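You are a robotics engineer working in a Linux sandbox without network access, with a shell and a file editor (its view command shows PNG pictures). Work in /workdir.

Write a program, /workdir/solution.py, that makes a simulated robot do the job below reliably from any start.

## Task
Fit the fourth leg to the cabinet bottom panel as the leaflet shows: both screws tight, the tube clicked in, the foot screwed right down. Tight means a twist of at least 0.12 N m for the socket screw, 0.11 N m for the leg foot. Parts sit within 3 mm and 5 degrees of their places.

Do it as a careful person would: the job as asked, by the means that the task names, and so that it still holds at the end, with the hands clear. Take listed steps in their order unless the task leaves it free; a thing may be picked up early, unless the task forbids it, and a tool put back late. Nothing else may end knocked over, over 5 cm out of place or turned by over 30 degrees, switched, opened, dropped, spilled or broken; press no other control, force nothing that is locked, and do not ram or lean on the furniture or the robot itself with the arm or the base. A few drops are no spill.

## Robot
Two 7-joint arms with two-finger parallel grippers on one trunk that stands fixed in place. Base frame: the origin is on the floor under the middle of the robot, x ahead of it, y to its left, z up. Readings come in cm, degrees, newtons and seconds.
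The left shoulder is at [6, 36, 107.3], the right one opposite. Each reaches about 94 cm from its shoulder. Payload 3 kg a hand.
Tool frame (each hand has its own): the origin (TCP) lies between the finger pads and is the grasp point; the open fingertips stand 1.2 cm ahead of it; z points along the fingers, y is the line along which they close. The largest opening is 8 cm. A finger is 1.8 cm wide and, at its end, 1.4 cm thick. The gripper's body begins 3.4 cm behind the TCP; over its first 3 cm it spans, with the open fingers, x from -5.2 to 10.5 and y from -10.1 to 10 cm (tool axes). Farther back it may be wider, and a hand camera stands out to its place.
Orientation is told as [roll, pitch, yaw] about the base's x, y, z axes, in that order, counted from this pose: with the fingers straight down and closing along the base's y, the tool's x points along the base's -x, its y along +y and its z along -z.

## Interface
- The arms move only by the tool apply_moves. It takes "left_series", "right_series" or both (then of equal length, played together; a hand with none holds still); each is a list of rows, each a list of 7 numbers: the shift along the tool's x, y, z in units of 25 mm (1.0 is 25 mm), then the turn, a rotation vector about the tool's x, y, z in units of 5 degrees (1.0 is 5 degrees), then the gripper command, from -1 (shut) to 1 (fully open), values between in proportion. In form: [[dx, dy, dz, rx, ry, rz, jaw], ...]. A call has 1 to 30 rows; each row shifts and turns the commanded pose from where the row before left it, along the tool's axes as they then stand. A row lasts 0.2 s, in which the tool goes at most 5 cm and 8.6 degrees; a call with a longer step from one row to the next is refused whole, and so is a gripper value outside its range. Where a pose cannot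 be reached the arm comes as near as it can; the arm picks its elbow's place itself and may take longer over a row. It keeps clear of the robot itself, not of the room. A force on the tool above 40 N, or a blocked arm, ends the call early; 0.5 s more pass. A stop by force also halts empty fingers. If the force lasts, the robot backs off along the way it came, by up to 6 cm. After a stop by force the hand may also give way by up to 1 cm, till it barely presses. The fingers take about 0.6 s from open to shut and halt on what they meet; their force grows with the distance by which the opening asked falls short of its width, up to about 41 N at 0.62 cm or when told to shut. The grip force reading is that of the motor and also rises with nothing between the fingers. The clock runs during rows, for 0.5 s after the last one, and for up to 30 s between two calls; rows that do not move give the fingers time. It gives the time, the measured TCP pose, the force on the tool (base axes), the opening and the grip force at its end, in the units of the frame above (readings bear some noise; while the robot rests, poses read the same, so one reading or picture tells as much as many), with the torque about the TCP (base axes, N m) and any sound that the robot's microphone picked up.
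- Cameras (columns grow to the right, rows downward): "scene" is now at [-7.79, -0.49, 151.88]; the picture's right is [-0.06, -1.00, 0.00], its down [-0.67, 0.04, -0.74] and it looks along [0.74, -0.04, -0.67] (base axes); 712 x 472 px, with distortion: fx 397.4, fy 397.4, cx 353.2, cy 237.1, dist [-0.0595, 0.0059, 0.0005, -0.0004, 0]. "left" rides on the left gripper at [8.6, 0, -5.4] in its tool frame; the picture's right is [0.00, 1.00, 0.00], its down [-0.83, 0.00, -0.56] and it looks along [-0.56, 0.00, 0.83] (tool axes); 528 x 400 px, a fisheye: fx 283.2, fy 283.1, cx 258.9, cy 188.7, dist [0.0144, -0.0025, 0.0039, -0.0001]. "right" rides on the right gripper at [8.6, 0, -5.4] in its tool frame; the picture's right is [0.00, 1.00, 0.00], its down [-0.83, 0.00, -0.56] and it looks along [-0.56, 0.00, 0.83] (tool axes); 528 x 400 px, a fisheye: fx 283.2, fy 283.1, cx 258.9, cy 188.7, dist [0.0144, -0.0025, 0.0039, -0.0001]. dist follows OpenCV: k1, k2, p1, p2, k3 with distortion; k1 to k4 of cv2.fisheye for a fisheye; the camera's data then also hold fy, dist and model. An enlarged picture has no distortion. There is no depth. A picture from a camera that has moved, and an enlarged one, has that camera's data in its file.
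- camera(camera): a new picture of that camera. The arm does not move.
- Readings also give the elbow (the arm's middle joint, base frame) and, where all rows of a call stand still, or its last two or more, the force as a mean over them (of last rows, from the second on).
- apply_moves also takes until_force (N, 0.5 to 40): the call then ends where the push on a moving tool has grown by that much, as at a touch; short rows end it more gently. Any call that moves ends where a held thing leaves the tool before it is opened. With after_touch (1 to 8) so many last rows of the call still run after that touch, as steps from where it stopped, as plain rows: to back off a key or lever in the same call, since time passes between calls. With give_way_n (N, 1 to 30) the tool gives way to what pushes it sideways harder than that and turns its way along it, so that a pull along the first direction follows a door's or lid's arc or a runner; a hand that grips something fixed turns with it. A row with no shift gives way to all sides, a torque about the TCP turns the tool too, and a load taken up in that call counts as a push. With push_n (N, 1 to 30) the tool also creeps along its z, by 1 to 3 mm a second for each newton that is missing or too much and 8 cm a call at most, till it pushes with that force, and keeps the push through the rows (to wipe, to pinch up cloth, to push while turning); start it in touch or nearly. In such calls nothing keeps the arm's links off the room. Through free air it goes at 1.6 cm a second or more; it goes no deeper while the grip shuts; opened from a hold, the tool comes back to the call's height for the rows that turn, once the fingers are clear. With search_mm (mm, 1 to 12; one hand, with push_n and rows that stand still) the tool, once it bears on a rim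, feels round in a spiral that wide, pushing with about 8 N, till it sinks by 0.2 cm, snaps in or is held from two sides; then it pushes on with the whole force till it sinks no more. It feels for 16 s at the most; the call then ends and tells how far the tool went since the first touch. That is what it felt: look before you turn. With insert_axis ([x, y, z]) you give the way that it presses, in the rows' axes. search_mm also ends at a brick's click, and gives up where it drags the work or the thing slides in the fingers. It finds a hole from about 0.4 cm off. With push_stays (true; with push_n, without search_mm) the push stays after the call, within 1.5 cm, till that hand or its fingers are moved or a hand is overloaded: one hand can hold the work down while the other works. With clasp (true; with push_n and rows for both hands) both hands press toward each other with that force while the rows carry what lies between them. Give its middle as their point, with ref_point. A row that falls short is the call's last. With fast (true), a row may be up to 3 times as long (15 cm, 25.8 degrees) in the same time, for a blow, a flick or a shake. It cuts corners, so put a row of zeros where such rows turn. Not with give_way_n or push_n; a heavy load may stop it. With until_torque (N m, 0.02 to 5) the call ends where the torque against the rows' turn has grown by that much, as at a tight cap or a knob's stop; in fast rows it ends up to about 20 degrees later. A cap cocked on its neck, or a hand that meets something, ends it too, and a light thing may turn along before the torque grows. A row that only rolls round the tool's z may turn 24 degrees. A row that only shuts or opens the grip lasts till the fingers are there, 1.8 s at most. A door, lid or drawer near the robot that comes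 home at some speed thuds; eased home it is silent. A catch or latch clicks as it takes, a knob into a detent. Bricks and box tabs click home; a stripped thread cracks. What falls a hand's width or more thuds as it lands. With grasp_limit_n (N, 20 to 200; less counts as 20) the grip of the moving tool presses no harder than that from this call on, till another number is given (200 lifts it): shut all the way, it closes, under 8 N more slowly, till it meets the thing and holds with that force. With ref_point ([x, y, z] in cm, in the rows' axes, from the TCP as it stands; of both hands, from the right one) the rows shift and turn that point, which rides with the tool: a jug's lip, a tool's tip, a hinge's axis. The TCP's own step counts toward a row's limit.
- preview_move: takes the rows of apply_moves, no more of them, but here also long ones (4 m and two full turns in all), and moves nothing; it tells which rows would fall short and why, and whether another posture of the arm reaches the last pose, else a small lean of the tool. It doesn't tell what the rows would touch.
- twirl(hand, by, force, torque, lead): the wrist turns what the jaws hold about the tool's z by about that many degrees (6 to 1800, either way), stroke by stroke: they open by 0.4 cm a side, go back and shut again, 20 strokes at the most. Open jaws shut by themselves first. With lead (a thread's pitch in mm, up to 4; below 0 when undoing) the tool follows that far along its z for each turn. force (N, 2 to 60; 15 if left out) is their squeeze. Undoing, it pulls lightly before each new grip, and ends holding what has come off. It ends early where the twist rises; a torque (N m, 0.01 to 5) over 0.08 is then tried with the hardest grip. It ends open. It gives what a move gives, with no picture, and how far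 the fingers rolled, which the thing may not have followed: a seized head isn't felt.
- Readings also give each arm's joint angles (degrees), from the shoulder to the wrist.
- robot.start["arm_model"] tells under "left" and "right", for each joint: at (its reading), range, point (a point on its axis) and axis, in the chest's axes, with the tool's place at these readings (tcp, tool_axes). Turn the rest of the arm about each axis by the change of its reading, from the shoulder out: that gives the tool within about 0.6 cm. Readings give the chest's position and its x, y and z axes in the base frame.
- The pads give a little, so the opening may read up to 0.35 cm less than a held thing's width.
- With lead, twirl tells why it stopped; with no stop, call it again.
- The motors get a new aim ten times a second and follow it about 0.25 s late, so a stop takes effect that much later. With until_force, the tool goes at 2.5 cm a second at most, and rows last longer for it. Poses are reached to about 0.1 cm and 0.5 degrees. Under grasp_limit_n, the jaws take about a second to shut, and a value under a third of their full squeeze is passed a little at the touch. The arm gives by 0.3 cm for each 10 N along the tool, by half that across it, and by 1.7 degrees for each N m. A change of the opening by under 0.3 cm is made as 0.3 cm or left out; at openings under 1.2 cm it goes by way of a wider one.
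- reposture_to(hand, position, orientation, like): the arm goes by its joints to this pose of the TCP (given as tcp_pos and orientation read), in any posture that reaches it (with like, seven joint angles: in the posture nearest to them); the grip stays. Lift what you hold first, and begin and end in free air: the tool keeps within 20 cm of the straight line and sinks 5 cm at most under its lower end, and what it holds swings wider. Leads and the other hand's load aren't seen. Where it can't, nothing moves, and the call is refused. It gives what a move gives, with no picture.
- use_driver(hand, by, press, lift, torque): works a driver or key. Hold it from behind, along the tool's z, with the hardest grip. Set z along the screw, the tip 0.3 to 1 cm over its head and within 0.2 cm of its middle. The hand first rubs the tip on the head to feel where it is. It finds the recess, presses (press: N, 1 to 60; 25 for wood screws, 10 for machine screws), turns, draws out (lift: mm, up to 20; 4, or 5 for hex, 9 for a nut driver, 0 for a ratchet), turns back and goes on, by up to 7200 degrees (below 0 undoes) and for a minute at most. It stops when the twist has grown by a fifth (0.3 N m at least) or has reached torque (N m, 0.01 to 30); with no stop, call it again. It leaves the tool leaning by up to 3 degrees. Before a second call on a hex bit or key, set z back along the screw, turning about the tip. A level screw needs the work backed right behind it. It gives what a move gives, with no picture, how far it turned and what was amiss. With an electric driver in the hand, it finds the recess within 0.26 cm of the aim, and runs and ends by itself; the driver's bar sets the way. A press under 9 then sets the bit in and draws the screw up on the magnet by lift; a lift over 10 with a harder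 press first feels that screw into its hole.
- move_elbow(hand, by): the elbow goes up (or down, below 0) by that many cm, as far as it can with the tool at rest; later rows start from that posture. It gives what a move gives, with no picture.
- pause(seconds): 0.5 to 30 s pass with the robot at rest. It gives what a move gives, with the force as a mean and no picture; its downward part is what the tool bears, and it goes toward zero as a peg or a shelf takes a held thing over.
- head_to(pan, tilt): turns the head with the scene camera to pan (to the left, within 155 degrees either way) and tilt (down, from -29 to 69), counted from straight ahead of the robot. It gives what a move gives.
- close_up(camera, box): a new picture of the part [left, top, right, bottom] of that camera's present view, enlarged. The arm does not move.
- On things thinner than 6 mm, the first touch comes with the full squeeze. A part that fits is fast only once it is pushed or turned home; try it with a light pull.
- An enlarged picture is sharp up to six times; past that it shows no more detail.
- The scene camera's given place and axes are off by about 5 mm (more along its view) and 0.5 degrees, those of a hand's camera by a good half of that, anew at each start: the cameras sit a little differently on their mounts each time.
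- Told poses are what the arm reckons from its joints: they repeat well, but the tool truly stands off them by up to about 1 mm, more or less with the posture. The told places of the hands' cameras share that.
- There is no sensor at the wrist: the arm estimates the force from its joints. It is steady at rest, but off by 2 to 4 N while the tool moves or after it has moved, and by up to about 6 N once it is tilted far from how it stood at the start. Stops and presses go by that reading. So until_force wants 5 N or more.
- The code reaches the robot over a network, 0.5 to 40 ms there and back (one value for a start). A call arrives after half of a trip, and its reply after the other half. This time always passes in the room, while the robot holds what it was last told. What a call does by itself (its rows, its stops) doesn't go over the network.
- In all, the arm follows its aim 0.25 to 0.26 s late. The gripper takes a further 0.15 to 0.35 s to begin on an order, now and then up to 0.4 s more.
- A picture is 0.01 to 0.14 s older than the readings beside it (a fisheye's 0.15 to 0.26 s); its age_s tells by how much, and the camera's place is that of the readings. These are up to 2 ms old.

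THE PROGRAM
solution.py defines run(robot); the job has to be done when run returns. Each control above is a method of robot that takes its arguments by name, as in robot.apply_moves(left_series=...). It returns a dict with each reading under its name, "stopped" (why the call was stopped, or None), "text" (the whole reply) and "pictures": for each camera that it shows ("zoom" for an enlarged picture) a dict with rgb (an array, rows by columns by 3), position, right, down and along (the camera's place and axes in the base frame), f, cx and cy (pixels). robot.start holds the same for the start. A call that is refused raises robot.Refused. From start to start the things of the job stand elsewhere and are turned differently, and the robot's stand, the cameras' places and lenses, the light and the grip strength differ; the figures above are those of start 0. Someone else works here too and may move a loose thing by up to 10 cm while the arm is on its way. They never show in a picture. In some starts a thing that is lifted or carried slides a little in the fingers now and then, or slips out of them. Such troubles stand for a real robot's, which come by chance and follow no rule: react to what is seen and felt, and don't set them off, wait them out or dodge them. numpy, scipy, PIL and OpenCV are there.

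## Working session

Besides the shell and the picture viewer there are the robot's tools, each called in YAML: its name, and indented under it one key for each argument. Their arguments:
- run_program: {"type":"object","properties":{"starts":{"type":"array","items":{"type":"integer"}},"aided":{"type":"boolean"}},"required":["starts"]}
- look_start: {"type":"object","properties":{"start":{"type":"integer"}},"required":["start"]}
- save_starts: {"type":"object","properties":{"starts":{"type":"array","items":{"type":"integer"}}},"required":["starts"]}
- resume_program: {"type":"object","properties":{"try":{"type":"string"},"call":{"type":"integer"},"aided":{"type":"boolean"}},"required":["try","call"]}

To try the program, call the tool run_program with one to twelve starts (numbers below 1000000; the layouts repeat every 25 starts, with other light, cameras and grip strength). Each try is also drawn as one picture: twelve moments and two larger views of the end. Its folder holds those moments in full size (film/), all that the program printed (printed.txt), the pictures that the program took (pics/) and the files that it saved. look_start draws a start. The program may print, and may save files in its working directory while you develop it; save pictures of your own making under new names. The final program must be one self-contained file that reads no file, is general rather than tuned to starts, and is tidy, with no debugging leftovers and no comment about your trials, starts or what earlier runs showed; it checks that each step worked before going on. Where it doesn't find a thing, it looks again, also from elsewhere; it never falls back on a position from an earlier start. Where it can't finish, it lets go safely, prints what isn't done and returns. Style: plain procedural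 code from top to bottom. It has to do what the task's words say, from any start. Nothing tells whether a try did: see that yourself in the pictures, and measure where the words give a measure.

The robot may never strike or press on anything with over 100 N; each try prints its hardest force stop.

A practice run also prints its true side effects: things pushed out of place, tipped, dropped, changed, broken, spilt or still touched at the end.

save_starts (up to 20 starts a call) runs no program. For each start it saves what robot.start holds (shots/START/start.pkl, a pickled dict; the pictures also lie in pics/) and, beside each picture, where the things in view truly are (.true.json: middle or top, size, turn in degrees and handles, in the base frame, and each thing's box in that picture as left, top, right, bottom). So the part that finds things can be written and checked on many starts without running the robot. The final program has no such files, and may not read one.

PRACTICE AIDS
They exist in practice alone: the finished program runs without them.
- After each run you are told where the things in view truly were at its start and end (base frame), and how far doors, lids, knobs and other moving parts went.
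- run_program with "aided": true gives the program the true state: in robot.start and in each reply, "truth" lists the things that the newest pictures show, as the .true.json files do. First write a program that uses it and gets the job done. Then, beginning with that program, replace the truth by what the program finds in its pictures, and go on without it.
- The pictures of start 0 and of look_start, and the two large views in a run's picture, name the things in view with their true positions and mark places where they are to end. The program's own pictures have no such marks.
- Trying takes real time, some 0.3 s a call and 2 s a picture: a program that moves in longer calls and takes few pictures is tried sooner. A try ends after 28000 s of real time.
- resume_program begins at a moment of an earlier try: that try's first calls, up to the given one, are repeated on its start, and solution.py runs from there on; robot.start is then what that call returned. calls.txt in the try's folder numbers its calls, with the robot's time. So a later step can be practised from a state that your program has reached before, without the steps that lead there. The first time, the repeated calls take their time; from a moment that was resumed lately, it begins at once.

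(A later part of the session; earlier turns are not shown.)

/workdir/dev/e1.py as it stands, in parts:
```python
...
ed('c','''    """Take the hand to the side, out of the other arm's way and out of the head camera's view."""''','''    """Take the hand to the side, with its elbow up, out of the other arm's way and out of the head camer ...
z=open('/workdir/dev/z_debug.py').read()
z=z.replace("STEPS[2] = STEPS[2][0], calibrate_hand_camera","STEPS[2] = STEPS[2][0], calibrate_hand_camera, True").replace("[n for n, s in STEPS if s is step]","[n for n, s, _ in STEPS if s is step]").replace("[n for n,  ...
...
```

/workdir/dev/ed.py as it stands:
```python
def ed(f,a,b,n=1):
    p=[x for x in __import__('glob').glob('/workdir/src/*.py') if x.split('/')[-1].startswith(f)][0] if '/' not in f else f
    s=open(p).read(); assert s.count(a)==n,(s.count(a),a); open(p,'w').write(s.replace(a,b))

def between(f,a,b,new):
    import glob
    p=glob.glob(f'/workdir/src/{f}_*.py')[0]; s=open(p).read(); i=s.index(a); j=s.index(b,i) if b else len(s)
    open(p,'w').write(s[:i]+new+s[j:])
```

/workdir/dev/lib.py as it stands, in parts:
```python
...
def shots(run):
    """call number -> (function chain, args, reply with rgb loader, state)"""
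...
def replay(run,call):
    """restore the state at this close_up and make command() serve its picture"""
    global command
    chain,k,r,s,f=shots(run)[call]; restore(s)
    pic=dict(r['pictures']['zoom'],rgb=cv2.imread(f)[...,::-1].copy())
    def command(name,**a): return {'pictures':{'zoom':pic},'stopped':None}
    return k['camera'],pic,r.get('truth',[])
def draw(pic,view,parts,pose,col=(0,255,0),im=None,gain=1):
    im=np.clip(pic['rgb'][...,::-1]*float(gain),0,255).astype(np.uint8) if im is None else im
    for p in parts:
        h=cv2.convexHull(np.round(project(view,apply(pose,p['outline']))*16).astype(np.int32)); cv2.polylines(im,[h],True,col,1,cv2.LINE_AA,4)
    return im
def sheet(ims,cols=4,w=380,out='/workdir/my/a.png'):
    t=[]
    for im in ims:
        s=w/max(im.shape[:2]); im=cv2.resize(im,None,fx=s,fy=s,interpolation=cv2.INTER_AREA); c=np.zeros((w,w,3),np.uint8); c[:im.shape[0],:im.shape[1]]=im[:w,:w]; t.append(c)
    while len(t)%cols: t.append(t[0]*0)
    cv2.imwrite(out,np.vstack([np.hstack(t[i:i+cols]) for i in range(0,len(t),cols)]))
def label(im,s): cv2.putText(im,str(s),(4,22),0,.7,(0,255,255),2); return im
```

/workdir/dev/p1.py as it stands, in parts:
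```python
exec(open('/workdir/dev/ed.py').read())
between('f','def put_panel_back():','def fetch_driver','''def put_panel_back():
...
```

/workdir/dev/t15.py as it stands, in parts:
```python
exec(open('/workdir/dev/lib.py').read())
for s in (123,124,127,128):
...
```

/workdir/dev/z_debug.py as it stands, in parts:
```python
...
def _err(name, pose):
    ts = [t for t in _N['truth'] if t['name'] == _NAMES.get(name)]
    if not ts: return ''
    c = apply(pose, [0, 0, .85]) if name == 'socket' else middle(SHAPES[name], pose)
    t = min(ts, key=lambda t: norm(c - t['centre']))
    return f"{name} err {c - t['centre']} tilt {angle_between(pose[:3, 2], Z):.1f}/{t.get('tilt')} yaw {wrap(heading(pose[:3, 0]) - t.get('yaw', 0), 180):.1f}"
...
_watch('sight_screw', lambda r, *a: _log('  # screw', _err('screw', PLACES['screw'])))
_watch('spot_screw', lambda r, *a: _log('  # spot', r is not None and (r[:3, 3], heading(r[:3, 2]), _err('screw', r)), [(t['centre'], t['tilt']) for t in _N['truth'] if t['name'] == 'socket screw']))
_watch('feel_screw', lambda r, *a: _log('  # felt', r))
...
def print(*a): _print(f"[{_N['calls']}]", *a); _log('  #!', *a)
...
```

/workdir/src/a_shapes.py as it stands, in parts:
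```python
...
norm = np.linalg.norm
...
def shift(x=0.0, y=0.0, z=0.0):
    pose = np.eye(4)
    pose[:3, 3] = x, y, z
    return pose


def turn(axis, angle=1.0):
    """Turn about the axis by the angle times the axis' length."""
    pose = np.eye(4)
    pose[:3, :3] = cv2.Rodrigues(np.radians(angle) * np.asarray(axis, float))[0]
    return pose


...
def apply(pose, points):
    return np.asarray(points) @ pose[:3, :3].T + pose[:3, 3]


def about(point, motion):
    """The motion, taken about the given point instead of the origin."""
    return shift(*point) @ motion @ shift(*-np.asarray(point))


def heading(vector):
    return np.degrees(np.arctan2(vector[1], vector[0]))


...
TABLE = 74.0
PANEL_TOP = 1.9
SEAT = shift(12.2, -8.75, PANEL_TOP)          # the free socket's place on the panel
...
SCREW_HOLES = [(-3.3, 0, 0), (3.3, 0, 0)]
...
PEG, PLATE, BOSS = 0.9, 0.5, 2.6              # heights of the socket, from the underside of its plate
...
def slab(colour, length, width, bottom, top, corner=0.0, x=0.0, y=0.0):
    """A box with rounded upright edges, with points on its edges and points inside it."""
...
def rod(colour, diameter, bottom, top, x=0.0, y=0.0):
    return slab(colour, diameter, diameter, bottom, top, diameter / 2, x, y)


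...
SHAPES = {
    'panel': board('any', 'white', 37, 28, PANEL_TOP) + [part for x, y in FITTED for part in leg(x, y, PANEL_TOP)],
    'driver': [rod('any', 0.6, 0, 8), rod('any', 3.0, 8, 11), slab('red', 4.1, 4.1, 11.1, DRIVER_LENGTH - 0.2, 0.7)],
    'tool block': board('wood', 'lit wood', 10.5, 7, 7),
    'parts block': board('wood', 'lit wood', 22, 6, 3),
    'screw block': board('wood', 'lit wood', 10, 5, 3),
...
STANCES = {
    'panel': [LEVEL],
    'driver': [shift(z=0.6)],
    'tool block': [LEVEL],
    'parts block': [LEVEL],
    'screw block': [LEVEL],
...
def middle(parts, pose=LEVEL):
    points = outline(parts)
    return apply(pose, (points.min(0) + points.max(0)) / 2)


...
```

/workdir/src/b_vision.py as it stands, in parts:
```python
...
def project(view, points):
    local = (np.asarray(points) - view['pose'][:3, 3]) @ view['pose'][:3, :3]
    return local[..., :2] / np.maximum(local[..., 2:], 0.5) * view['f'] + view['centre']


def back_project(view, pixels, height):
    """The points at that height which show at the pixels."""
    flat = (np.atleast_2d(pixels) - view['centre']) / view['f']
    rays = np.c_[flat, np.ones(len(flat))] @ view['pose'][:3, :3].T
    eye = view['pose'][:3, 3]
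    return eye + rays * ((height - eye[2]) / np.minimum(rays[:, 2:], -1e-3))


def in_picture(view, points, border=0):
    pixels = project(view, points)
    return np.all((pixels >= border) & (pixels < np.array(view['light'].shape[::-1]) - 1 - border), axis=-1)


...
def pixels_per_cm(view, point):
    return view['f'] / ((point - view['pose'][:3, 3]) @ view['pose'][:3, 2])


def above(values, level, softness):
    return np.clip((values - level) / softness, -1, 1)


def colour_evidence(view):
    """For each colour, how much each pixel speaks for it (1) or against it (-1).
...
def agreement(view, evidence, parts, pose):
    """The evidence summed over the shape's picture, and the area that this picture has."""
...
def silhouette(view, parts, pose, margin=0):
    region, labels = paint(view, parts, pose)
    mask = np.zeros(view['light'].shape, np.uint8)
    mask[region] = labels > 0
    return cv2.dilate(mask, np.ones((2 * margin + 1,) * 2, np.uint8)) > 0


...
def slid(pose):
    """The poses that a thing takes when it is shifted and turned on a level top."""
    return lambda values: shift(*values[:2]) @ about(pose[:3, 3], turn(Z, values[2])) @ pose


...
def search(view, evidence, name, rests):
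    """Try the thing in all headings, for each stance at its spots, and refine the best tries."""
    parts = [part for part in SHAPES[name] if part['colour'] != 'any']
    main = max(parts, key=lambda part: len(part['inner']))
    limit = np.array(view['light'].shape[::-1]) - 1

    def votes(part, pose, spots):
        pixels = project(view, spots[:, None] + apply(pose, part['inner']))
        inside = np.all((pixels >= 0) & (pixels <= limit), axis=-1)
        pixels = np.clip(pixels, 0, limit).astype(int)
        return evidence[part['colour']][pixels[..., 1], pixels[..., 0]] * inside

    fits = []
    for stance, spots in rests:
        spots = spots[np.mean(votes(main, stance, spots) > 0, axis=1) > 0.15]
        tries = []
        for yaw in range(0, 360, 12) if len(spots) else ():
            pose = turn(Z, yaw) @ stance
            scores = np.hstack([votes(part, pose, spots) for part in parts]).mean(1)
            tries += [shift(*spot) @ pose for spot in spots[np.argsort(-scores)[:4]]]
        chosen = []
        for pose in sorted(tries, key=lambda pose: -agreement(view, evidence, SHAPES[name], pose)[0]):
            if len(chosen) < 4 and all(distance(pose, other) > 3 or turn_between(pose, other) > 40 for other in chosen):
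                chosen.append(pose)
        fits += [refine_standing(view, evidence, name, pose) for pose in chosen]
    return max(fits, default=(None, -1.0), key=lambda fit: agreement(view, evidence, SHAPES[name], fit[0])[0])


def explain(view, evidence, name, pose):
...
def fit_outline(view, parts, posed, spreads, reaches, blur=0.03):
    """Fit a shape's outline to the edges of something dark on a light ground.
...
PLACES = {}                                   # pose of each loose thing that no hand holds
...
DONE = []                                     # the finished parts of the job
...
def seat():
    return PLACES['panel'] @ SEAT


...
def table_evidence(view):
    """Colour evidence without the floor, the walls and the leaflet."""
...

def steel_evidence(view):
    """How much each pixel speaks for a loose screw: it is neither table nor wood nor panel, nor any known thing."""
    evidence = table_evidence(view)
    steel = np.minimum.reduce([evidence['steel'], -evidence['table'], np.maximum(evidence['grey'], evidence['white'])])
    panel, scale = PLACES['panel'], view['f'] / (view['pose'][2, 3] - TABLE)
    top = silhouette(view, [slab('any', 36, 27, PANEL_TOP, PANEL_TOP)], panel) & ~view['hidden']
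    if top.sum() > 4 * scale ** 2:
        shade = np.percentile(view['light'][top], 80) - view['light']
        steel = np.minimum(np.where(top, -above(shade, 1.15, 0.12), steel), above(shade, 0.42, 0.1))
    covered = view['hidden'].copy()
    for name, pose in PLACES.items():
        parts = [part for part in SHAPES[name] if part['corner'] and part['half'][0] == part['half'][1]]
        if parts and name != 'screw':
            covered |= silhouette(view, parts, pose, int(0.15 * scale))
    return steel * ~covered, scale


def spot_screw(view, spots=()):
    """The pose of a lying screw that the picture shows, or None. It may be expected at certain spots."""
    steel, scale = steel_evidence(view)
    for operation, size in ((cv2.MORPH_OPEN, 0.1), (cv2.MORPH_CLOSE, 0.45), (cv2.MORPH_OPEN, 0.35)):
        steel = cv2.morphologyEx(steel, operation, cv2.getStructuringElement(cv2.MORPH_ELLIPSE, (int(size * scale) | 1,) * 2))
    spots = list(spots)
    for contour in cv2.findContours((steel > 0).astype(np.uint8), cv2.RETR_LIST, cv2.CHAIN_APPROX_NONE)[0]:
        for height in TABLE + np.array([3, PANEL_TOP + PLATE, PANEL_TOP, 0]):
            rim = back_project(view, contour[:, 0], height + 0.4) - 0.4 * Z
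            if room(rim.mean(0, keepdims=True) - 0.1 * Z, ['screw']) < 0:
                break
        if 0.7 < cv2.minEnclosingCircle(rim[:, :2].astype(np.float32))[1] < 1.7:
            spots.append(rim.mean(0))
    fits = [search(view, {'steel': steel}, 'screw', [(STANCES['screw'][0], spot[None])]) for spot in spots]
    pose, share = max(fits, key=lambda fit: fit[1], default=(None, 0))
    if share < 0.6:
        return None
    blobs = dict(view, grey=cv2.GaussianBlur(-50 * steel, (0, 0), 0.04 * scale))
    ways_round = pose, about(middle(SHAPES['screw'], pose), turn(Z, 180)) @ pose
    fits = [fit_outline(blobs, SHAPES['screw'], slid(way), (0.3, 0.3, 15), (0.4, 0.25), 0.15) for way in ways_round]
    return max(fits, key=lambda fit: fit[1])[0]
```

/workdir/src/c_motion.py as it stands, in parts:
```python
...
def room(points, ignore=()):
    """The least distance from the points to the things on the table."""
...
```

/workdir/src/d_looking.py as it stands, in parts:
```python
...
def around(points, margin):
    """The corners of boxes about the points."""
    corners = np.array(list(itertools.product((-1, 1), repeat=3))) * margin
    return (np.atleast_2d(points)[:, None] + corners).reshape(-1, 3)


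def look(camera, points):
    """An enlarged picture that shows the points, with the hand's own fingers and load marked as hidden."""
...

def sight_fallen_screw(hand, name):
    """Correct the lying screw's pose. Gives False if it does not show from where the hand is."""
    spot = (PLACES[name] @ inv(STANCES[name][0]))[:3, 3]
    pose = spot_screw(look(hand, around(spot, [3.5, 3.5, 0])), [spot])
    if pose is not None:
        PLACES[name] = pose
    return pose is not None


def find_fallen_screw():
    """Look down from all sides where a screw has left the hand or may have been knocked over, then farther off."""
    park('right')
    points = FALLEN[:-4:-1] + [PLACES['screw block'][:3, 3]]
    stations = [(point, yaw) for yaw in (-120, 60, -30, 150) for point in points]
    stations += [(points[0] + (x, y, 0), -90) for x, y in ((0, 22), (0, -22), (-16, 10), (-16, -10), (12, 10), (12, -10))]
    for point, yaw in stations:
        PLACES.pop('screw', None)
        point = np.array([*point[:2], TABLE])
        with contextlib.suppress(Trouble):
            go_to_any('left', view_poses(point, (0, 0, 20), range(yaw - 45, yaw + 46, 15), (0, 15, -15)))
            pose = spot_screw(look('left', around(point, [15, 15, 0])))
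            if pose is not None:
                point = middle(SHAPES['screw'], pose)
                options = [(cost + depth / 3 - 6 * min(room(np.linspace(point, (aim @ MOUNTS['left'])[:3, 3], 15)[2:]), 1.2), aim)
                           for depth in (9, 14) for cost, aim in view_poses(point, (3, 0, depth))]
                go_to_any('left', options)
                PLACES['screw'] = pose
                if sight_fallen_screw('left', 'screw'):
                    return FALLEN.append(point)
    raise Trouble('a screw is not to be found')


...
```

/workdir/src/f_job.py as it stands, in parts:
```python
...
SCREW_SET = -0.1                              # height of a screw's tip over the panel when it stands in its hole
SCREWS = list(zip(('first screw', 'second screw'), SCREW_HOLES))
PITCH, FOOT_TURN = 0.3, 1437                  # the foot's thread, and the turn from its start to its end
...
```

run_program:
  starts: [131,132,133,134]
  aided: true

```text
start 131: the program ran to its end; ended at 775 s after 733 calls; force stops 0; side effects: none; picture: runs/037_start131/film.png
truly, at the start (base frame, cm): cabinet bottom panel middle [82.6, 27.8, 80.1], turned -93.0 degrees; leg socket middle [67.7, -5.8, 77.8], turned -86.0 degrees; socket screw middle [78.1, 0.7, 77.2], turned 78.0 degrees; socket screw middle [77.1, -4.2, 77.2], turned 78.0 degrees; leg tube middle [81.3, -19.5, 75.7], turned -110.0 degrees; leg foot middle [60.0, -18.1, 76.0], turned -94.0 degrees; leg parts block middle [68.1, -11.8, 75.5], turned -86.0 degrees; electric cross screwdriver middle [89.4, -9.0, 89.9], turned -90.0 degrees; way bar (green end pushed in: it drives in; red: o middle [88.9, -9.0, 84.8], slid to 0.5 (shut -0.5, open 0.5); screw block middle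 [77.6, -1.7, 75.5], turned -102.0 degrees; electric cross screwdriver shaft middle [89.5, -9.0, 79.5], turned to 0.0 degrees (shut 0.0, open 360.0); cross screwdriver middle [60.8, 42.8, 75.5], turned -101.0 degrees; tool block middle [89.5, -9.0, 77.5], turned -90.0 degrees
truly, at the end (base frame, cm): cabinet bottom panel middle [82.7, 27.8, 80.1], turned -93.0 degrees; leg socket middle [73.2, 16.2, 76.7], turned -93.0 degrees; socket screw middle [73.3, 19.5, 76.9], turned 87.0 degrees; socket screw middle [70.0, 8.4, 74.4], turned 21.0 degrees; leg tube middle [81.3, -19.5, 75.7], turned -110.0 degrees; leg foot middle [60.0, -18.1, 76.0], turned -94.0 degrees; cross screwdriver middle [60.8, 42.8, 75.5], turned -101.0 degrees
truly, parts that move: way bar (green end pushed in: it drives in; red: o slides from -5 (shut) to 5 (open) mm: 5 at the start, 5 to 5 on the way, 5 at the end; electric cross screwdriver shaft turns from 0 (shut) to 360 (open) degrees: 0 at the start, 0 to 0 on the way, 0 at the end
[82] Trouble: the screw slipped out of the left hand
[182] Trouble: a screw is not to be found
[254] Trouble: a screw is not to be found
[322] Trouble: a screw is not to be found
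[390] Trouble: a screw is not to be found
[458] Trouble: a screw is not to be found
[522] Trouble: a screw is not to be found
[595] Trouble: a screw is not to be found
[663] Trouble: a screw is not to be found
[731] Trouble: a screw is not to be found
[733] Not done: stand the screws in their holes

start 132: the program ran to its end; ended at 906 s after 984 calls; force stops 1, the hardest at 40 N; side effects: none; picture: runs/037_start132/film.png
truly, at the start (base frame, cm): cabinet bottom panel middle [83.2, 34.4, 80.1], turned -94.0 degrees; leg socket middle [64.3, 2.2, 77.8], turned -75.0 degrees; socket screw middle [80.8, 6.7, 77.2], turned 66.0 degrees; socket screw middle [78.8, 2.1, 77.2], turned 66.0 degrees; leg tube middle [80.6, -8.1, 75.7], turned -63.0 degrees; leg foot middle [65.7, -18.0, 75.8], turned 180.0 degrees; leg parts block middle [65.8, -3.6, 75.5], turned -75.0 degrees; electric cross screwdriver middle [89.4, -4.0, 89.9], turned -90.0 degrees; way bar (green end pushed in: it drives in; red: o middle [88.9, -4.0, 84.8], slid to 0.5 (shut -0.5, open 0.5); electric cross screwdriver shaft middle [89.5, -4.0, 79.5], turned to 0.0 degrees (shut 0.0, open 360.0); screw block middle [79.8, 4.4, 75.5], turned -114.0 degrees; tool block middle [89.5, -4.0, 77.5], turned -90.0 degrees; cross screwdriver middle [62.2, 43.6, 75.5], turned -81.0 degrees
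truly, at the end (base frame, cm): cabinet bottom panel middle [83.2, 34.4, 80.1], turned -94.0 degrees; leg socket middle [73.4, 23.0, 76.7], turned -94.0 degrees; socket screw middle [73.6, 26.3, 76.9], turned -83.0 degrees; socket screw middle [71.8, 6.8, 74.4], turned 64.0 degrees; leg tube middle [80.6, -8.1, 75.7], turned -63.0 degrees; leg foot middle [65.7, -18.0, 75.8], turned 180.0 degrees; cross screwdriver middle [62.2, 43.6, 75.5], turned -81.0 degrees
truly, parts that move: way bar (green end pushed in: it drives in; red: o slides from -5 (shut) to 5 (open) mm: 5 at the start, 5 to 5 on the way, 5 at the end; electric cross screwdriver shaft turns from 0 (shut) to 360 (open) degrees: 0 at the start, 0 to 0 on the way, 0 at the end
[80] Trouble: the screw slipped out of the left hand
[108] Trouble: the screw slipped out of the left hand
[274] Trouble: a screw is not to be found
[374] Trouble: a screw is not to be found
[474] Trouble: a screw is not to be found
[574] Trouble: a screw is not to be found
[674] Trouble: a screw is not to be found
[782] Trouble: a screw is not to be found
[882] Trouble: a screw is not to be found
[982] Trouble: a screw is not to be found
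[984] Not done: stand the screws in their holes

start 133: the program ran to its end; ended at 195 s after 166 calls; force stops 0; side effects: none; picture: runs/037_start133/film.png
truly, at the start (base frame, cm): cabinet bottom panel middle [85.6, 28.6, 80.1], turned -86.0 degrees; leg socket middle [62.5, -2.7, 77.8], turned -73.0 degrees; socket screw middle [80.0, -3.5, 77.2], turned 94.0 degrees; socket screw middle [80.3, -8.5, 77.2], turned 94.0 degrees; leg tube middle [81.1, -19.2, 75.7], turned -68.0 degrees; leg foot middle [61.6, -26.0, 76.0], turned -26.0 degrees; cross screwdriver middle [64.3, 36.6, 75.5], turned -76.0 degrees; leg parts block middle [64.2, -8.5, 75.5], turned -73.0 degrees; electric cross screwdriver middle [89.4, -14.0, 89.9], turned -90.0 degrees; way bar (green end pushed in: it drives in; red: o middle [88.9, -14.0, 84.8], slid to 0.5 (shut -0.5, open 0.5); screw block middle [80.2, -6.0, 75.5], turned -86.0 degrees; electric cross screwdriver shaft middle [89.5, -14.0, 79.5], turned to 0.0 degrees (shut 0.0, open 360.0); tool block middle [89.5, -14.0, 77.5], turned -90.0 degrees
truly, at the end (base frame, cm): cabinet bottom panel middle [85.6, 28.6, 80.1], turned -86.0 degrees; leg socket middle [77.5, 16.0, 76.7], turned -86.0 degrees; socket screw middle [77.7, 12.7, 76.9], turned 55.0 degrees; socket screw middle [77.2, 19.3, 76.9], turned 76.0 degrees; leg tube middle [81.1, -19.2, 75.7], turned -68.0 degrees; leg foot middle [61.6, -26.0, 76.0], turned -26.0 degrees; cross screwdriver middle [64.3, 36.6, 75.5], turned -76.0 degrees
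truly, parts that move: way bar (green end pushed in: it drives in; red: o slides from -5 (shut) to 5 (open) mm: 5 at the start, 5 to 5 on the way, 5 at the end; electric cross screwdriver shaft turns from 0 (shut) to 360 (open) degrees: 0 at the start, 0 to 0 on the way, 0 at the end
[37] Trouble: the socket slipped out of the left hand
[82] Trouble: the screw block slipped out of the right hand
[166] The leg is fitted.

start 134: the program ran to its end; ended at 945 s after 900 calls; force stops 0; side effects: none; picture: runs/037_start134/film.png
truly, at the start (base frame, cm): cabinet bottom panel middle [82.6, 17.6, 80.1], turned 82.0 degrees; leg socket middle [72.5, -11.8, 77.8], turned -100.0 degrees; socket screw middle [81.1, -7.4, 77.2], turned 87.0 degrees; socket screw middle [80.8, -12.4, 77.2], turned 87.0 degrees; leg tube middle [77.9, -22.0, 75.7], turned -53.0 degrees; leg foot middle [60.4, -17.6, 76.0], turned 50.0 degrees; cross screwdriver middle [60.9, 28.4, 75.5], turned -98.0 degrees; leg parts block middle [71.4, -17.7, 75.5], turned -100.0 degrees
truly, at the end (base frame, cm): cabinet bottom panel middle [70.2, 29.9, 80.1], turned 82.0 degrees; leg socket middle [80.7, 40.7, 76.7], turned -98.0 degrees; socket screw middle [80.3, 37.4, 76.9], turned -118.0 degrees; socket screw middle [74.4, 8.9, 74.4], turned 149.0 degrees; leg tube middle [77.9, -22.0, 75.7], turned -53.0 degrees; leg foot middle [60.4, -17.6, 76.0], turned 50.0 degrees; cross screwdriver middle [69.9, 57.7, 75.5], turned -55.0 degrees
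truly, parts that move: way bar (green end pushed in: it drives in; red: o slides from -5 (shut) to 5 (open) mm: 5 at the start, 5 to 5 on the way, 5 at the end; electric cross screwdriver shaft turns from 0 (shut) to 360 (open) degrees: 0 at the start, 0 to 0 on the way, 0 at the end
[128] Trouble: the screw slipped out of the left hand
[148] Trouble: the screw slipped out of the left hand
[172] Trouble: no hand can move the screw
[386] Trouble: a screw is not to be found
[494] Trouble: a screw is not to be found
[598] Trouble: a screw is not to be found
[634] Trouble: no hand can move the screw
[678] Trouble: no hand can move the screw
[786] Trouble: a screw is not to be found
[898] Trouble: a screw is not to be found
[900] Not done: stand the screws in their holes
```

```bash
cd /workdir && grep -h "# spot" runs/037_start131/log.txt | head -8 | cut -c1-250; grep -h "# spot" runs/037_start132/log.txt | head -12| cut -c1-250; grep -h "# spot" runs/037_start134/log.txt | head -8| cut -c1-250; grep -B3 -A1 "40 N" runs/037_start132/log.txt | cut -c1-260
cat > dev/t16.py <<'E'
exec(open('/workdir/dev/lib.py').read())
ims=[]
for a in sys.argv[1:]:
    run,n0,n1=a.split(':')
    S=shots(run)
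    cs=[c for c in S if 'fallen_screw' in S[c][0] and not re.search('measure_load|sight_stand|survey',S[c][0])]
    for c in cs[int(n0):int(n1)]:
        cam,pic,tr=replay(run,c)
        view=look(cam,np.array([[70,0,74.]]))
        ts=[t for t in tr if t['name']=='socket screw' and t['tilt']>40]
        p=spot_screw(view)
        st,sc=steel_evidence(view)
        im=cv2.cvtColor(((st+1)*127).astype(np.uint8),cv2.COLOR_GRAY2BGR)
        if p is not None and ts:
            m=middle(SHAPES['screw'],p); t=min(ts,key=lambda t:norm(m-t['centre']))
            print(run,c,m-t['centre'],'%.0f'%heading(p[:3,2]),t['yaw']); draw(pic,view,SHAPES['screw'],p,im=im)
        else: print(run,c,p is not None)
        ims+=[label(pic['rgb'][...,::-1].copy(),f'{run}/{c}'),im]
sheet(ims,4,330)
E
python3 dev/t16.py 037/131:0:2 037/132:0:2 037/134:0:2
```

```text
  # spot False [([73.3, 19.5, 76.9], 0), ([70.0, 8.4, 74.4], 80)]
  # spot False [([73.3, 19.5, 76.9], 0), ([70.0, 8.4, 74.4], 80)]
  # spot False [([73.3, 19.5, 76.9], 0), ([70.0, 8.4, 74.4], 80)]
  # spot False [([73.3, 19.5, 76.9], 0), ([70.0, 8.4, 74.4], 80)]
  # spot False [([73.3, 19.5, 76.9], 0), ([70.0, 8.4, 74.4], 80)]
  # spot False [([73.3, 19.5, 76.9], 0), ([70.0, 8.4, 74.4], 80)]
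  # spot (array([58.73, 36.98, 74.24]), np.float64(-94.22119542502574), 'screw err [-14.65  16.44  -2.48] tilt 80.0/0 yaw -1.2') [([73.3, 19.5, 76.9], 0), ([70.0, 8.4, 74.4], 80)]
  # spot False [([73.3, 19.5, 76.9], 0), ([70.0, 8.4, 74.4], 80)]
  # spot (array([77.65, 31.08, 76.14]), np.float64(-170.73591881341676), 'screw err [0.43 0.11 0.02] tilt 80.0/80 yaw 82.3') [([76.2, 30.8, 76.3], 80), ([71.8, 6.8, 74.4], 79)]
  # spot (array([77.24, 31.03, 76.14]), np.float64(-173.0113430212338), 'screw err [0.01 0.1  0.02] tilt 80.0/80 yaw 80.0') [([76.2, 30.8, 76.3], 80), ([71.8, 6.8, 74.4], 79)]
  # spot (array([77.1 , 30.93, 76.14]), np.float64(-171.76239777519345), 'screw err [-0.12 -0.02  0.02] tilt 80.0/80 yaw 81.2') [([76.2, 30.8, 76.3], 80), ([71.8, 6.8, 74.4], 79)]
  # spot False [([73.6, 26.3, 76.9], 0), ([71.8, 6.8, 74.4], 79)]
  # spot (array([93.34, 24.14, 76.14]), np.float64(150.39386127328328), 'screw err [18.84 -1.64 -0.58] tilt 80.0/0 yaw 53.4') [([73.6, 26.3, 76.9], 0), ([71.8, 6.8, 74.4], 79)]
  # spot False [([73.6, 26.3, 76.9], 0), ([71.8, 6.8, 74.4], 79)]
  # spot False [([73.6, 26.3, 76.9], 0), ([71.8, 6.8, 74.4], 79)]
  # spot False [([73.6, 26.3, 76.9], 0), ([71.8, 6.8, 74.4], 79)]
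  # spot False [([73.6, 26.3, 76.9], 0), ([71.8, 6.8, 74.4], 79)]
  # spot False [([73.6, 26.3, 76.9], 0), ([71.8, 6.8, 74.4], 79)]
  # spot False [([73.6, 26.3, 76.9], 0), ([71.8, 6.8, 74.4], 79)]
  # spot False [([73.6, 26.3, 76.9], 0), ([71.8, 6.8, 74.4], 79)]
  # spot False [([75.9, 27.3, 76.3], 80), ([74.4, 8.9, 74.4], 80)]
  # spot False [([75.9, 27.3, 76.3], 80), ([74.4, 8.9, 74.4], 80)]
  # spot (array([57.6 , 16.21, 76.64]), np.float64(-12.166329925218317), 'screw err [-15.79   7.09   2.42] tilt 80.0/80 yaw 18.8') [([75.9, 27.3, 76.3], 80), ([74.4, 8.9, 74.4], 80)]
  # spot (array([60.81, 15.54, 76.64]), np.float64(164.45479555505503), 'screw err [-14.58   6.92   2.42] tilt 80.0/80 yaw 15.5') [([75.9, 27.3, 76.3], 80), ([74.4, 8.9, 74.4], 80)]
  # spot False [([75.9, 27.3, 76.3], 80), ([74.4, 8.9, 74.4], 80)]
  # spot False [([75.9, 27.3, 76.3], 80), ([74.4, 8.9, 74.4], 80)]
  # spot False [([75.9, 27.3, 76.3], 80), ([74.4, 8.9, 74.4], 80)]
  # spot False [([75.9, 27.3, 76.3], 80), ([74.4, 8.9, 74.4], 80)]
130 t136 set_screws>stand_fallen_screw>take>travel  L [68.93 29.8  85.17] [   0   38 -172] F[-2 -1  2] w3.16 j[   6 -111    8  -65]
131 t137 set_screws>stand_fallen_screw>take>grip>settle>move  L [73.24 30.29 79.73] [   0   38 -172] F[-2 -2  2] w3.16 j[   6 -112    8  -66]
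132 t138 set_screws>stand_fallen_screw>take>grip>settle>move  L [73.24 30.34 79.6 ] [   0   38 -172] F[-1 -2  3] w3.16 j[   7 -112    8  -65]
133 t140 set_screws>stand_fallen_screw>take>grip>move  L [74.95 30.68 77.41] [   0   38 -171] F[-2 -1  3] w3.12 j[   6 -110    8  -67] |stopped: stopped in row 6 (left hand): the force on the tool passed its limit at 40 N (the readings are from after the 
134 t141 set_screws>stand_fallen_screw>take>grip>set_opening  L [74.94 30.68 77.42] [   0   38 -171] F[-3 -2  3] w0.97 j[   6 -110    8  -67]
037/131 126 False
037/131 130 False
037/132 120 [0.43 0.11 0.02] -171 107.0
037/132 124 [0.01 0.1  0.02] -173 107.0
037/134 160 False
037/134 164 False
```

View /workdir/my/a.png

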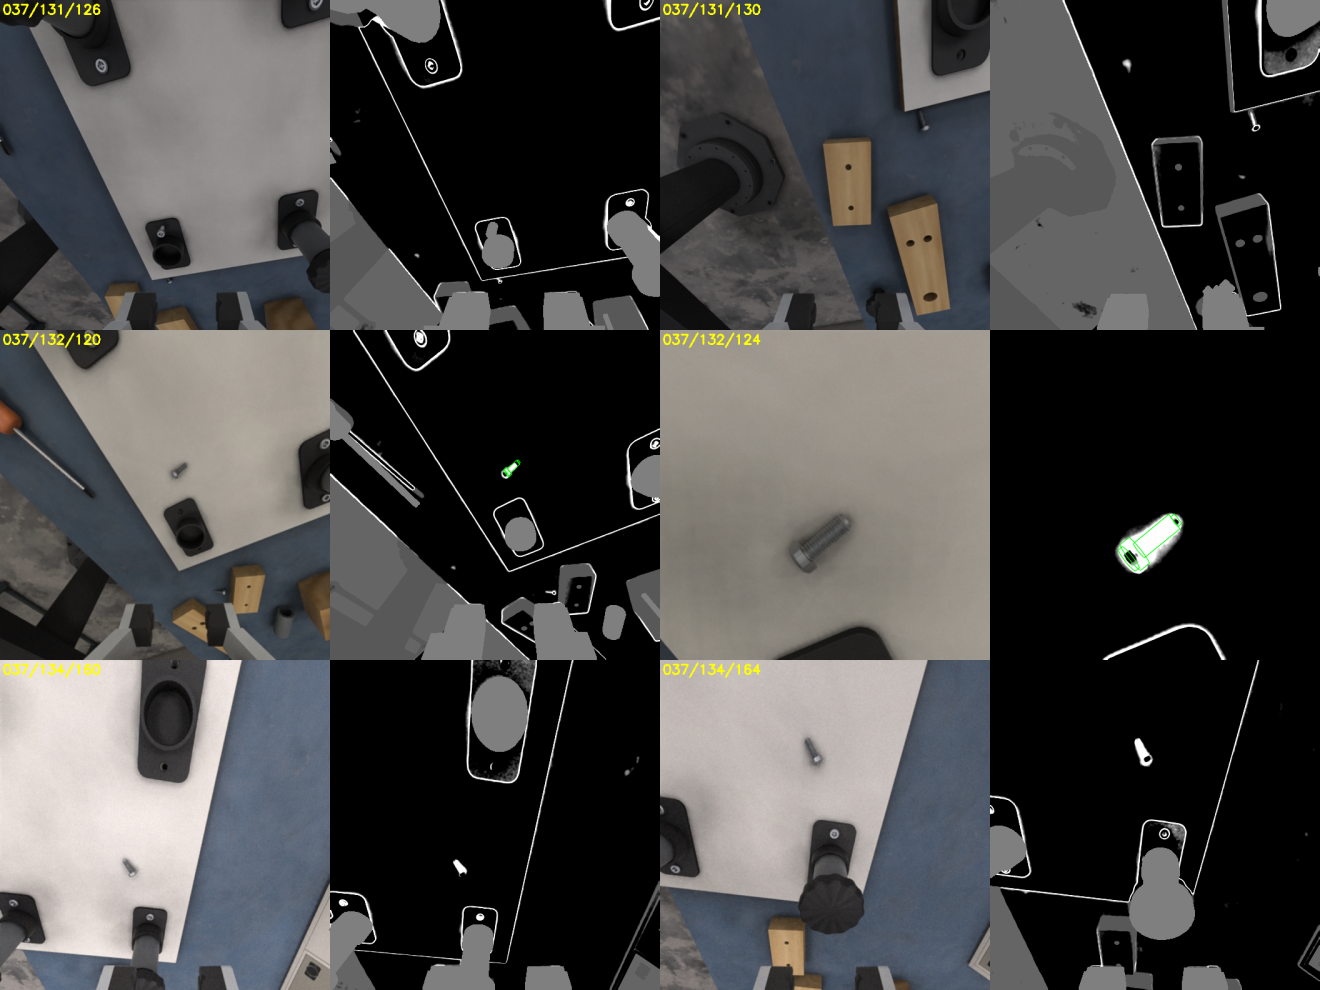

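```bash
cd /workdir && cat > dev/t17.py <<'E'
exec(open('/workdir/dev/lib.py').read())
ims=[]
for run in ('037/131','037/132','037/134'):
    S=shots(run); k=0
    for c in [c for c in S if 'find_fallen_screw' in S[c][0]][:14]:
        cam,pic,tr=replay(run,c)
        view=look(cam,np.array([[70,0,74.]]))
        for t in [t for t in tr if t['name']=='socket screw' and t['tilt']>40 and t['centre'][2]<75]:
            p=np.array(t['centre']); s=pixels_per_cm(view,p)
            if in_picture(view,p,2*s) and s>14 and k<3:
                k+=1
                u,v=project(view,p).astype(int); r=int(2*s); sl=np.s_[v-r:v+r,u-r:u+r]
                e=colour_evidence(view)
                f=lambda a,g: cv2.cvtColor(np.clip(128+g*(a[sl]-np.median(a[sl])),0,255).astype(np.uint8),cv2.COLOR_GRAY2BGR)
                row=[np.clip(pic['rgb'][sl][...,::-1]*1.7,0,255).astype(np.uint8),f(view['light'],127),f(view['warm'],400),cv2.cvtColor((127-127*e['table'][sl]).astype(np.uint8),cv2.COLOR_GRAY2BGR)]
                ims+=[cv2.resize(x,(160,160),interpolation=cv2.INTER_LINEAR) for x in row]
                print(run,c,'%.0f'%s)
sheet(ims,8,160)
_s=search
def search(*a):
    r=_s(*a); print('  search',a[3][0][1],r[1]); return r
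for c in (160,164):
    cam,pic,tr=replay('037/134',c); view=look(cam,np.array([[70,0,74.]])); print(spot_screw(view), steel_evidence(view)[1])
E
python3 dev/t17.py
```

```text
037/131 130 15
037/131 158 16
037/134 168 16
037/134 196 15
  search [[57.26 20.11 75.9 ]] -1.0
  search [[76.03 27.29 75.9 ]] 0.5063662485571097
None 13.177824715967494
  search [[75.88 27.07 75.9 ]] 0.5731334087421309
None 13.158975717359
```

View /workdir/my/a.png

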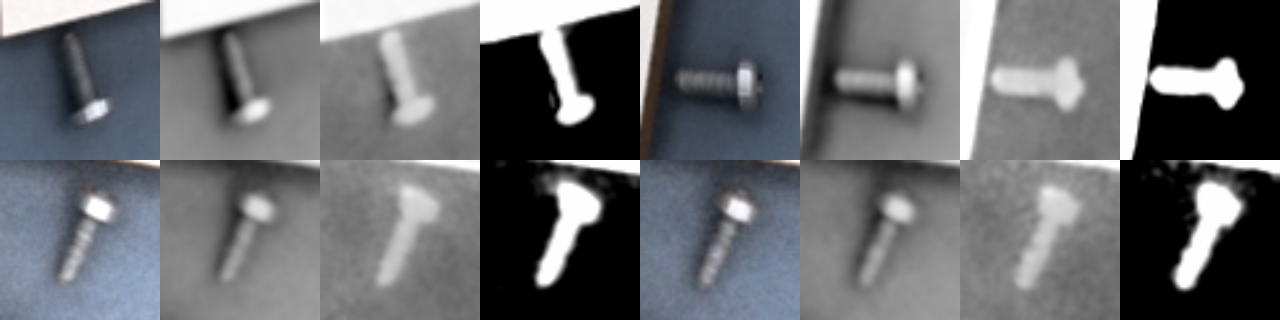

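```bash
cd /workdir && python3 - <<'E'
exec(open('/workdir/dev/ed.py').read())
between('b', 'def steel_evidence(view):', '    spots = list(spots)', '''def steel_evidence(view, scale):
    """How much each pixel speaks for a loose screw.

    It is the neutral colour on the table and the blocks, the dark on the panel, and the light on the socket's plate.
    """
    evidence, light, panel = table_evidence(view), view['light'], PLACES['panel']
    margin = int(0.2 * scale)
    steel = np.maximum.reduce([evidence[key] for key in ('white', 'grey', 'black')])
    steel[silhouette(view, SHAPES['panel'][:1], panel, margin)] = 0
    top = silhouette(view, [slab('any', 36.5, 27.5, PANEL_TOP, PANEL_TOP)], panel)
    if top.any():
        steel[top] = above(np.percentile(light[top], 85) - light[top], 0.4, 0.1)
    steel[silhouette(view, SHAPES['panel'][2:], panel, margin)] = 0
    plate = silhouette(view, [slab('any', 8.4, 4.4, PLATE, PLATE, 0.8)], seat())
    steel[plate] = above(cv2.morphologyEx(light, cv2.MORPH_TOPHAT, np.ones((8 * margin + 1,) * 2, np.uint8))[plate], 0.35, 0.1)
    for name, pose in PLACES.items():
        rods = [part for part in SHAPES[name] if part['corner'] == part['half'][0]]
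        if rods and name != 'screw':
            steel[silhouette(view, rods, pose, margin)] = 0
    return steel * ~view['hidden']


def spot_screw(view, point):
    """The poses of the lying screws that a picture about the point may show, the likeliest first."""
    scale = pixels_per_cm(view, point)
    steel = steel_evidence(view, scale)
    for operation, size in ((cv2.MORPH_OPEN, 0.15), (cv2.MORPH_CLOSE, 0.4), (cv2.MORPH_OPEN, 0.3)):
        steel = cv2.morphologyEx(steel, operation, cv2.getStructuringElement(cv2.MORPH_ELLIPSE, (int(size * scale) | 1,) * 2))
    blobs = dict(view, grey=cv2.GaussianBlur(-50 * steel, (0, 0), 0.04 * scale))
''')
between('b', '    spots = list(spots)', None, '''    fits = []
    for contour in cv2.findContours((steel > 0.2).astype(np.uint8), cv2.RETR_LIST, cv2.CHAIN_APPROX_NONE)[0]:
        for height in TABLE + np.array([3, PANEL_TOP + PLATE, PANEL_TOP, 0]):
            rim = back_project(view, contour[:, 0], height + 0.4) - 0.4 * Z
            spot = rim.mean(0, keepdims=True)
            if room(spot - 0.1 * Z, ['screw']) < 0:
                break
        if 0.7 < cv2.minEnclosingCircle(rim[:, :2].astype(np.float32))[1] < 1.9:
            pose, share = search(view, {'steel': steel}, 'screw', [(STANCES['screw'][0], spot)])
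            for angle in (0, 180) if share > 0.3 else ():
                way = about(middle(SHAPES['screw'], pose), turn(Z, angle)) @ pose
                fits.append(fit_outline(blobs, SHAPES['screw'], slid(way), (0.3, 0.3, 15), (0.4, 0.25), 0.15))
    return max(fits, key=lambda fit: fit[1], default=(None, 0))


''')
ed('b', '"""The poses of the lying screws that a picture about the point may show, the likeliest first."""', '"""The pose of the likeliest lying screw in a picture about the point, and the share of its outline that shows."""')
between('d', 'def sight_fallen_screw(hand, name):', 'def find_fallen_screw', '''def sight_fallen_screw(hand, name):
    """Correct the lying screw's pose. Gives False if it does not show from where the hand is."""
    point = middle(SHAPES[name], PLACES[name])
    pose, share = spot_screw(look(hand, around(point, [3.5, 3.5, 0])), point)
    if share > 0.3:
        PLACES[name] = pose
    return share > 0.3


''')
ed('d', """            pose = spot_screw(look('left', around(point, [15, 15, 0])))
            if pose is not None:
""", """            pose, share = spot_screw(look('left', around(point, [15, 15, 0])), point)
            if share > 0.2:
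""")
ed('/workdir/dev/z_debug.py', "r is not None and (r[:3, 3], heading(r[:3, 2]), _err('screw', r)),", "r[1] and '%.2f %s %.0f %s' % (r[1], r[0][:3, 3], heading(r[0][:3, 2]), _err('screw', r[0])),")
E
cat > dev/t16.py <<'E'
exec(open('/workdir/dev/lib.py').read())
ims=[]
for a in sys.argv[1:]:
    run,n0,n1=a.split(':')
    S=shots(run)
    cs=[c for c in S if ('fallen_screw' in S[c][0] or S[c][0]=='look') and S[c][1]['camera']!='scene' and not re.search('measure_load|sight_stand|survey',S[c][0])]
    out=[]
    for c in cs[int(n0):int(n1)]:
        cam,pic,tr=replay(run,c)
        if run.startswith('035') and 'first screw' in DONE: SHAPES['panel'].append(rod('any', 1.1, PANEL_TOP, PANEL_TOP + 2.0, *apply(SEAT, SCREW_HOLES[0])[:2]))
        view=look(cam,np.array([[70,0,74.]]))
        ts=[t for t in tr if t['name']=='socket screw' and t['tilt']>40 and in_picture(view,t['centre'],8)]
        pt=back_project(view,np.array(view['light'].shape[::-1])/2,75)[0]
        p,sh=spot_screw(view,pt); sc=pixels_per_cm(view,pt)
        st=steel_evidence(view,sc)
        im=cv2.cvtColor(((st+1)*127).astype(np.uint8),cv2.COLOR_GRAY2BGR); bad=False
        if p is not None:
            m=middle(SHAPES['screw'],p); e=min([norm(m-t['centre']) for t in ts]+[9]); draw(pic,view,SHAPES['screw'],p,im=im)
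            out.append(f'{c}{"C" if sc>30 else ""}:{sh:.2f}/{e:.2f}/{heading(p[:3,2]):.0f}'); bad=e>.6 and sh>.2
        else: out.append(f'{c}{"C" if sc>30 else ""}:{"MISS" if ts else "-"}'); bad=bool(ts)
        if bad and len(ims)<16:
            for t in ts: cv2.circle(im,tuple(project(view,t['centre']).astype(int)),25,(0,0,255),2)
            ims+=[label(pic['rgb'][...,::-1].copy(),f'{run}/{c}'),im]
    print(run,' '.join(out))
sheet(ims,4,300)
E
python3 dev/t16.py 037/131:0:16 037/132:0:20 037/134:0:22 035/123:0:9 035/124:0:9 035/127:0:9 035/128:0:9
```

```text
037/131 126:0.32/9.00/166 130:MISS 134:- 138:0.00/5.47/-65 142:- 146:0.00/5.51/-157 150:0.00/9.00/-94 154C:- 158:MISS 162:MISS 166:MISS 170:MISS 174:MISS 178:0.00/9.00/-179 182:- 194:0.39/9.00/159
037/132 120:0.53/0.18/-179 124C:0.56/0.11/-174 128C:0.68/0.13/-172 186:0.23/9.00/155 190:0.00/0.86/-28 194C:- 198:MISS 202:0.93/0.04/-28 206:- 210:- 214:0.62/0.21/-27 218:0.69/0.25/-25 222:- 226:- 230:0.62/0.22/-29 234:0.62/0.23/-27 238:0.00/0.11/-27 242:0.00/0.10/-28 246:0.33/0.07/162 250:MISS
037/134 160:0.64/0.30/123 164:0.46/0.08/-58 168:MISS 172C:- 184:MISS 188:0.46/0.28/124 192:0.50/0.08/-60 196:0.63/0.22/68 200:MISS 204C:0.54/9.00/-158 208:0.45/0.12/-55 212:0.67/9.00/176 216:0.00/0.43/-70 220C:0.44/0.14/-59 224C:0.47/0.27/137 239C:MISS 294:MISS 298:0.00/0.10/74 302:MISS 306:MISS 310:- 314:0.00/0.34/71
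035/123 129:0.45/0.42/144 133C:0.58/0.08/-54 146:0.47/0.43/-49 150C:0.52/0.08/-54
035/124 120:0.61/0.21/-156 124C:0.68/5.99/5 153:0.76/0.23/59 157C:0.60/0.16/59
035/127 126:MISS 130C:MISS 161:0.62/0.13/173 165C:0.52/0.07/173
035/128 121:0.57/0.27/172 125C:0.48/0.16/-15 138:0.47/0.55/-17 142C:0.46/0.11/-14
```

View /workdir/my/a.png

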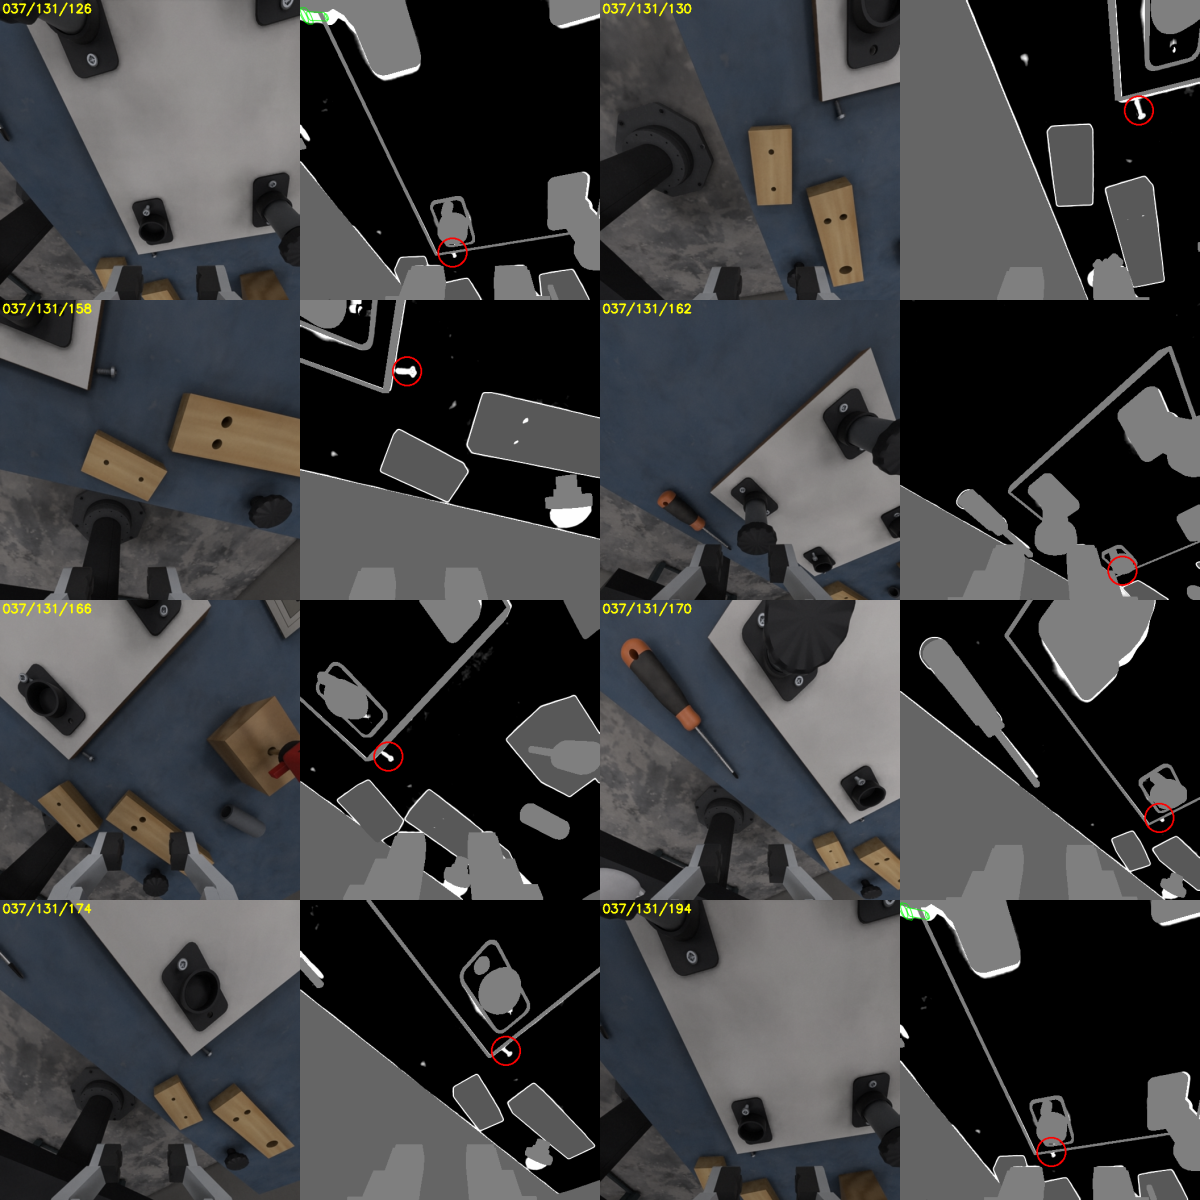

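```bash
cd /workdir && python3 - <<'E'
exec(open('/workdir/dev/ed.py').read())
between('b', "        if 0.7 < cv2.minEnclosingCircle", None, '''        if 0.7 < cv2.minEnclosingCircle(rim[:, :2].astype(np.float32))[1] < 1.9:
            axis = heading(np.linalg.svd(rim - spot, full_matrices=False)[2][0])
            for angle in (axis, axis + 180):
                pose = shift(*spot[0]) @ turn(Z, angle) @ STANCES['screw'][0]
                pose, edged = fit_outline(blobs, SHAPES['screw'], slid(pose), (0.3, 0.3, 15), (0.4, 0.25), 0.15)
                fits.append((pose, edged * np.divide(*agreement(view, {'steel': steel / 2 + 0.5}, SHAPES['screw'], pose))))
    return max(fits, key=lambda fit: fit[1], default=(None, 0))


''')
ed('b', "            steel[silhouette(view, rods, pose, margin)] = 0\n", "            steel[silhouette(view, rods, pose, 2 * margin)] = 0\n")
E
sed -i 's/bad=e>.6 and sh>.2/bad=(e>.6 or sc>30 and run=="037\/134") and sh>.2/; s/bad=bool(ts)/bad=bool(ts) and sc>30/' dev/t16.py
python3 dev/t16.py 037/134:0:22 037/131:0:16 037/132:0:20  035/123:0:9 035/124:0:9 035/127:0:9 035/128:0:9
```

```text
037/134 160:0.37/0.33/124 164:0.39/0.09/-58 168:0.57/0.07/67 172C:- 184:0.00/0.06/-119 188:0.36/0.32/-62 192:0.40/0.08/-60 196:0.53/0.11/71 200:0.00/0.36/-73 204C:0.46/9.00/-160 208:0.32/0.18/-58 212:0.52/0.12/68 216:0.37/9.00/-98 220C:0.39/0.14/-60 224C:0.44/0.08/-60 239C:0.42/0.11/-179 294:0.24/9.00/83 298:0.34/9.00/-107 302:MISS 306:0.49/0.22/71 310:0.25/9.00/-73 314:0.00/0.28/53
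037/131 126:0.66/9.00/160 130:0.29/0.56/109 134:0.29/9.00/-97 138:0.00/5.37/-23 142:0.23/9.00/-93 146:0.00/5.29/-3 150:0.26/9.00/-5 154C:- 158:0.49/0.09/-78 162:0.15/9.00/-97 166:0.12/9.00/95 170:0.27/9.00/20 174:0.35/8.77/-94 178:0.00/9.00/-171 182:0.12/9.00/92 194:0.64/9.00/167
037/132 120:0.37/0.17/-167 124C:0.59/0.11/-173 128C:0.69/0.13/-172 186:0.22/9.00/147 190:0.00/9.00/-53 194C:- 198:0.27/9.00/93 202:0.74/0.04/-28 206:0.27/9.00/87 210:- 214:0.56/9.00/96 218:0.53/0.26/-25 222:0.24/9.00/-10 226:0.21/9.00/173 230:0.48/0.21/-29 234:0.48/0.22/-27 238:0.00/9.00/-91 242:0.00/0.39/139 246:0.36/0.31/159 250:0.00/9.00/-93
035/123 129:0.37/0.32/114 133C:0.51/0.08/-54 146:0.42/0.41/-49 150C:0.50/0.08/-54
035/124 120:0.53/0.21/-155 124C:0.47/5.98/-177 153:0.65/0.24/59 157C:0.53/0.16/59
035/127 126:0.00/0.51/80 130C:0.29/2.94/63 161:0.62/0.13/173 165C:0.51/0.09/174
035/128 121:0.50/0.53/-21 125C:0.45/0.37/165 138:0.35/0.55/168 142C:0.40/0.37/166
```

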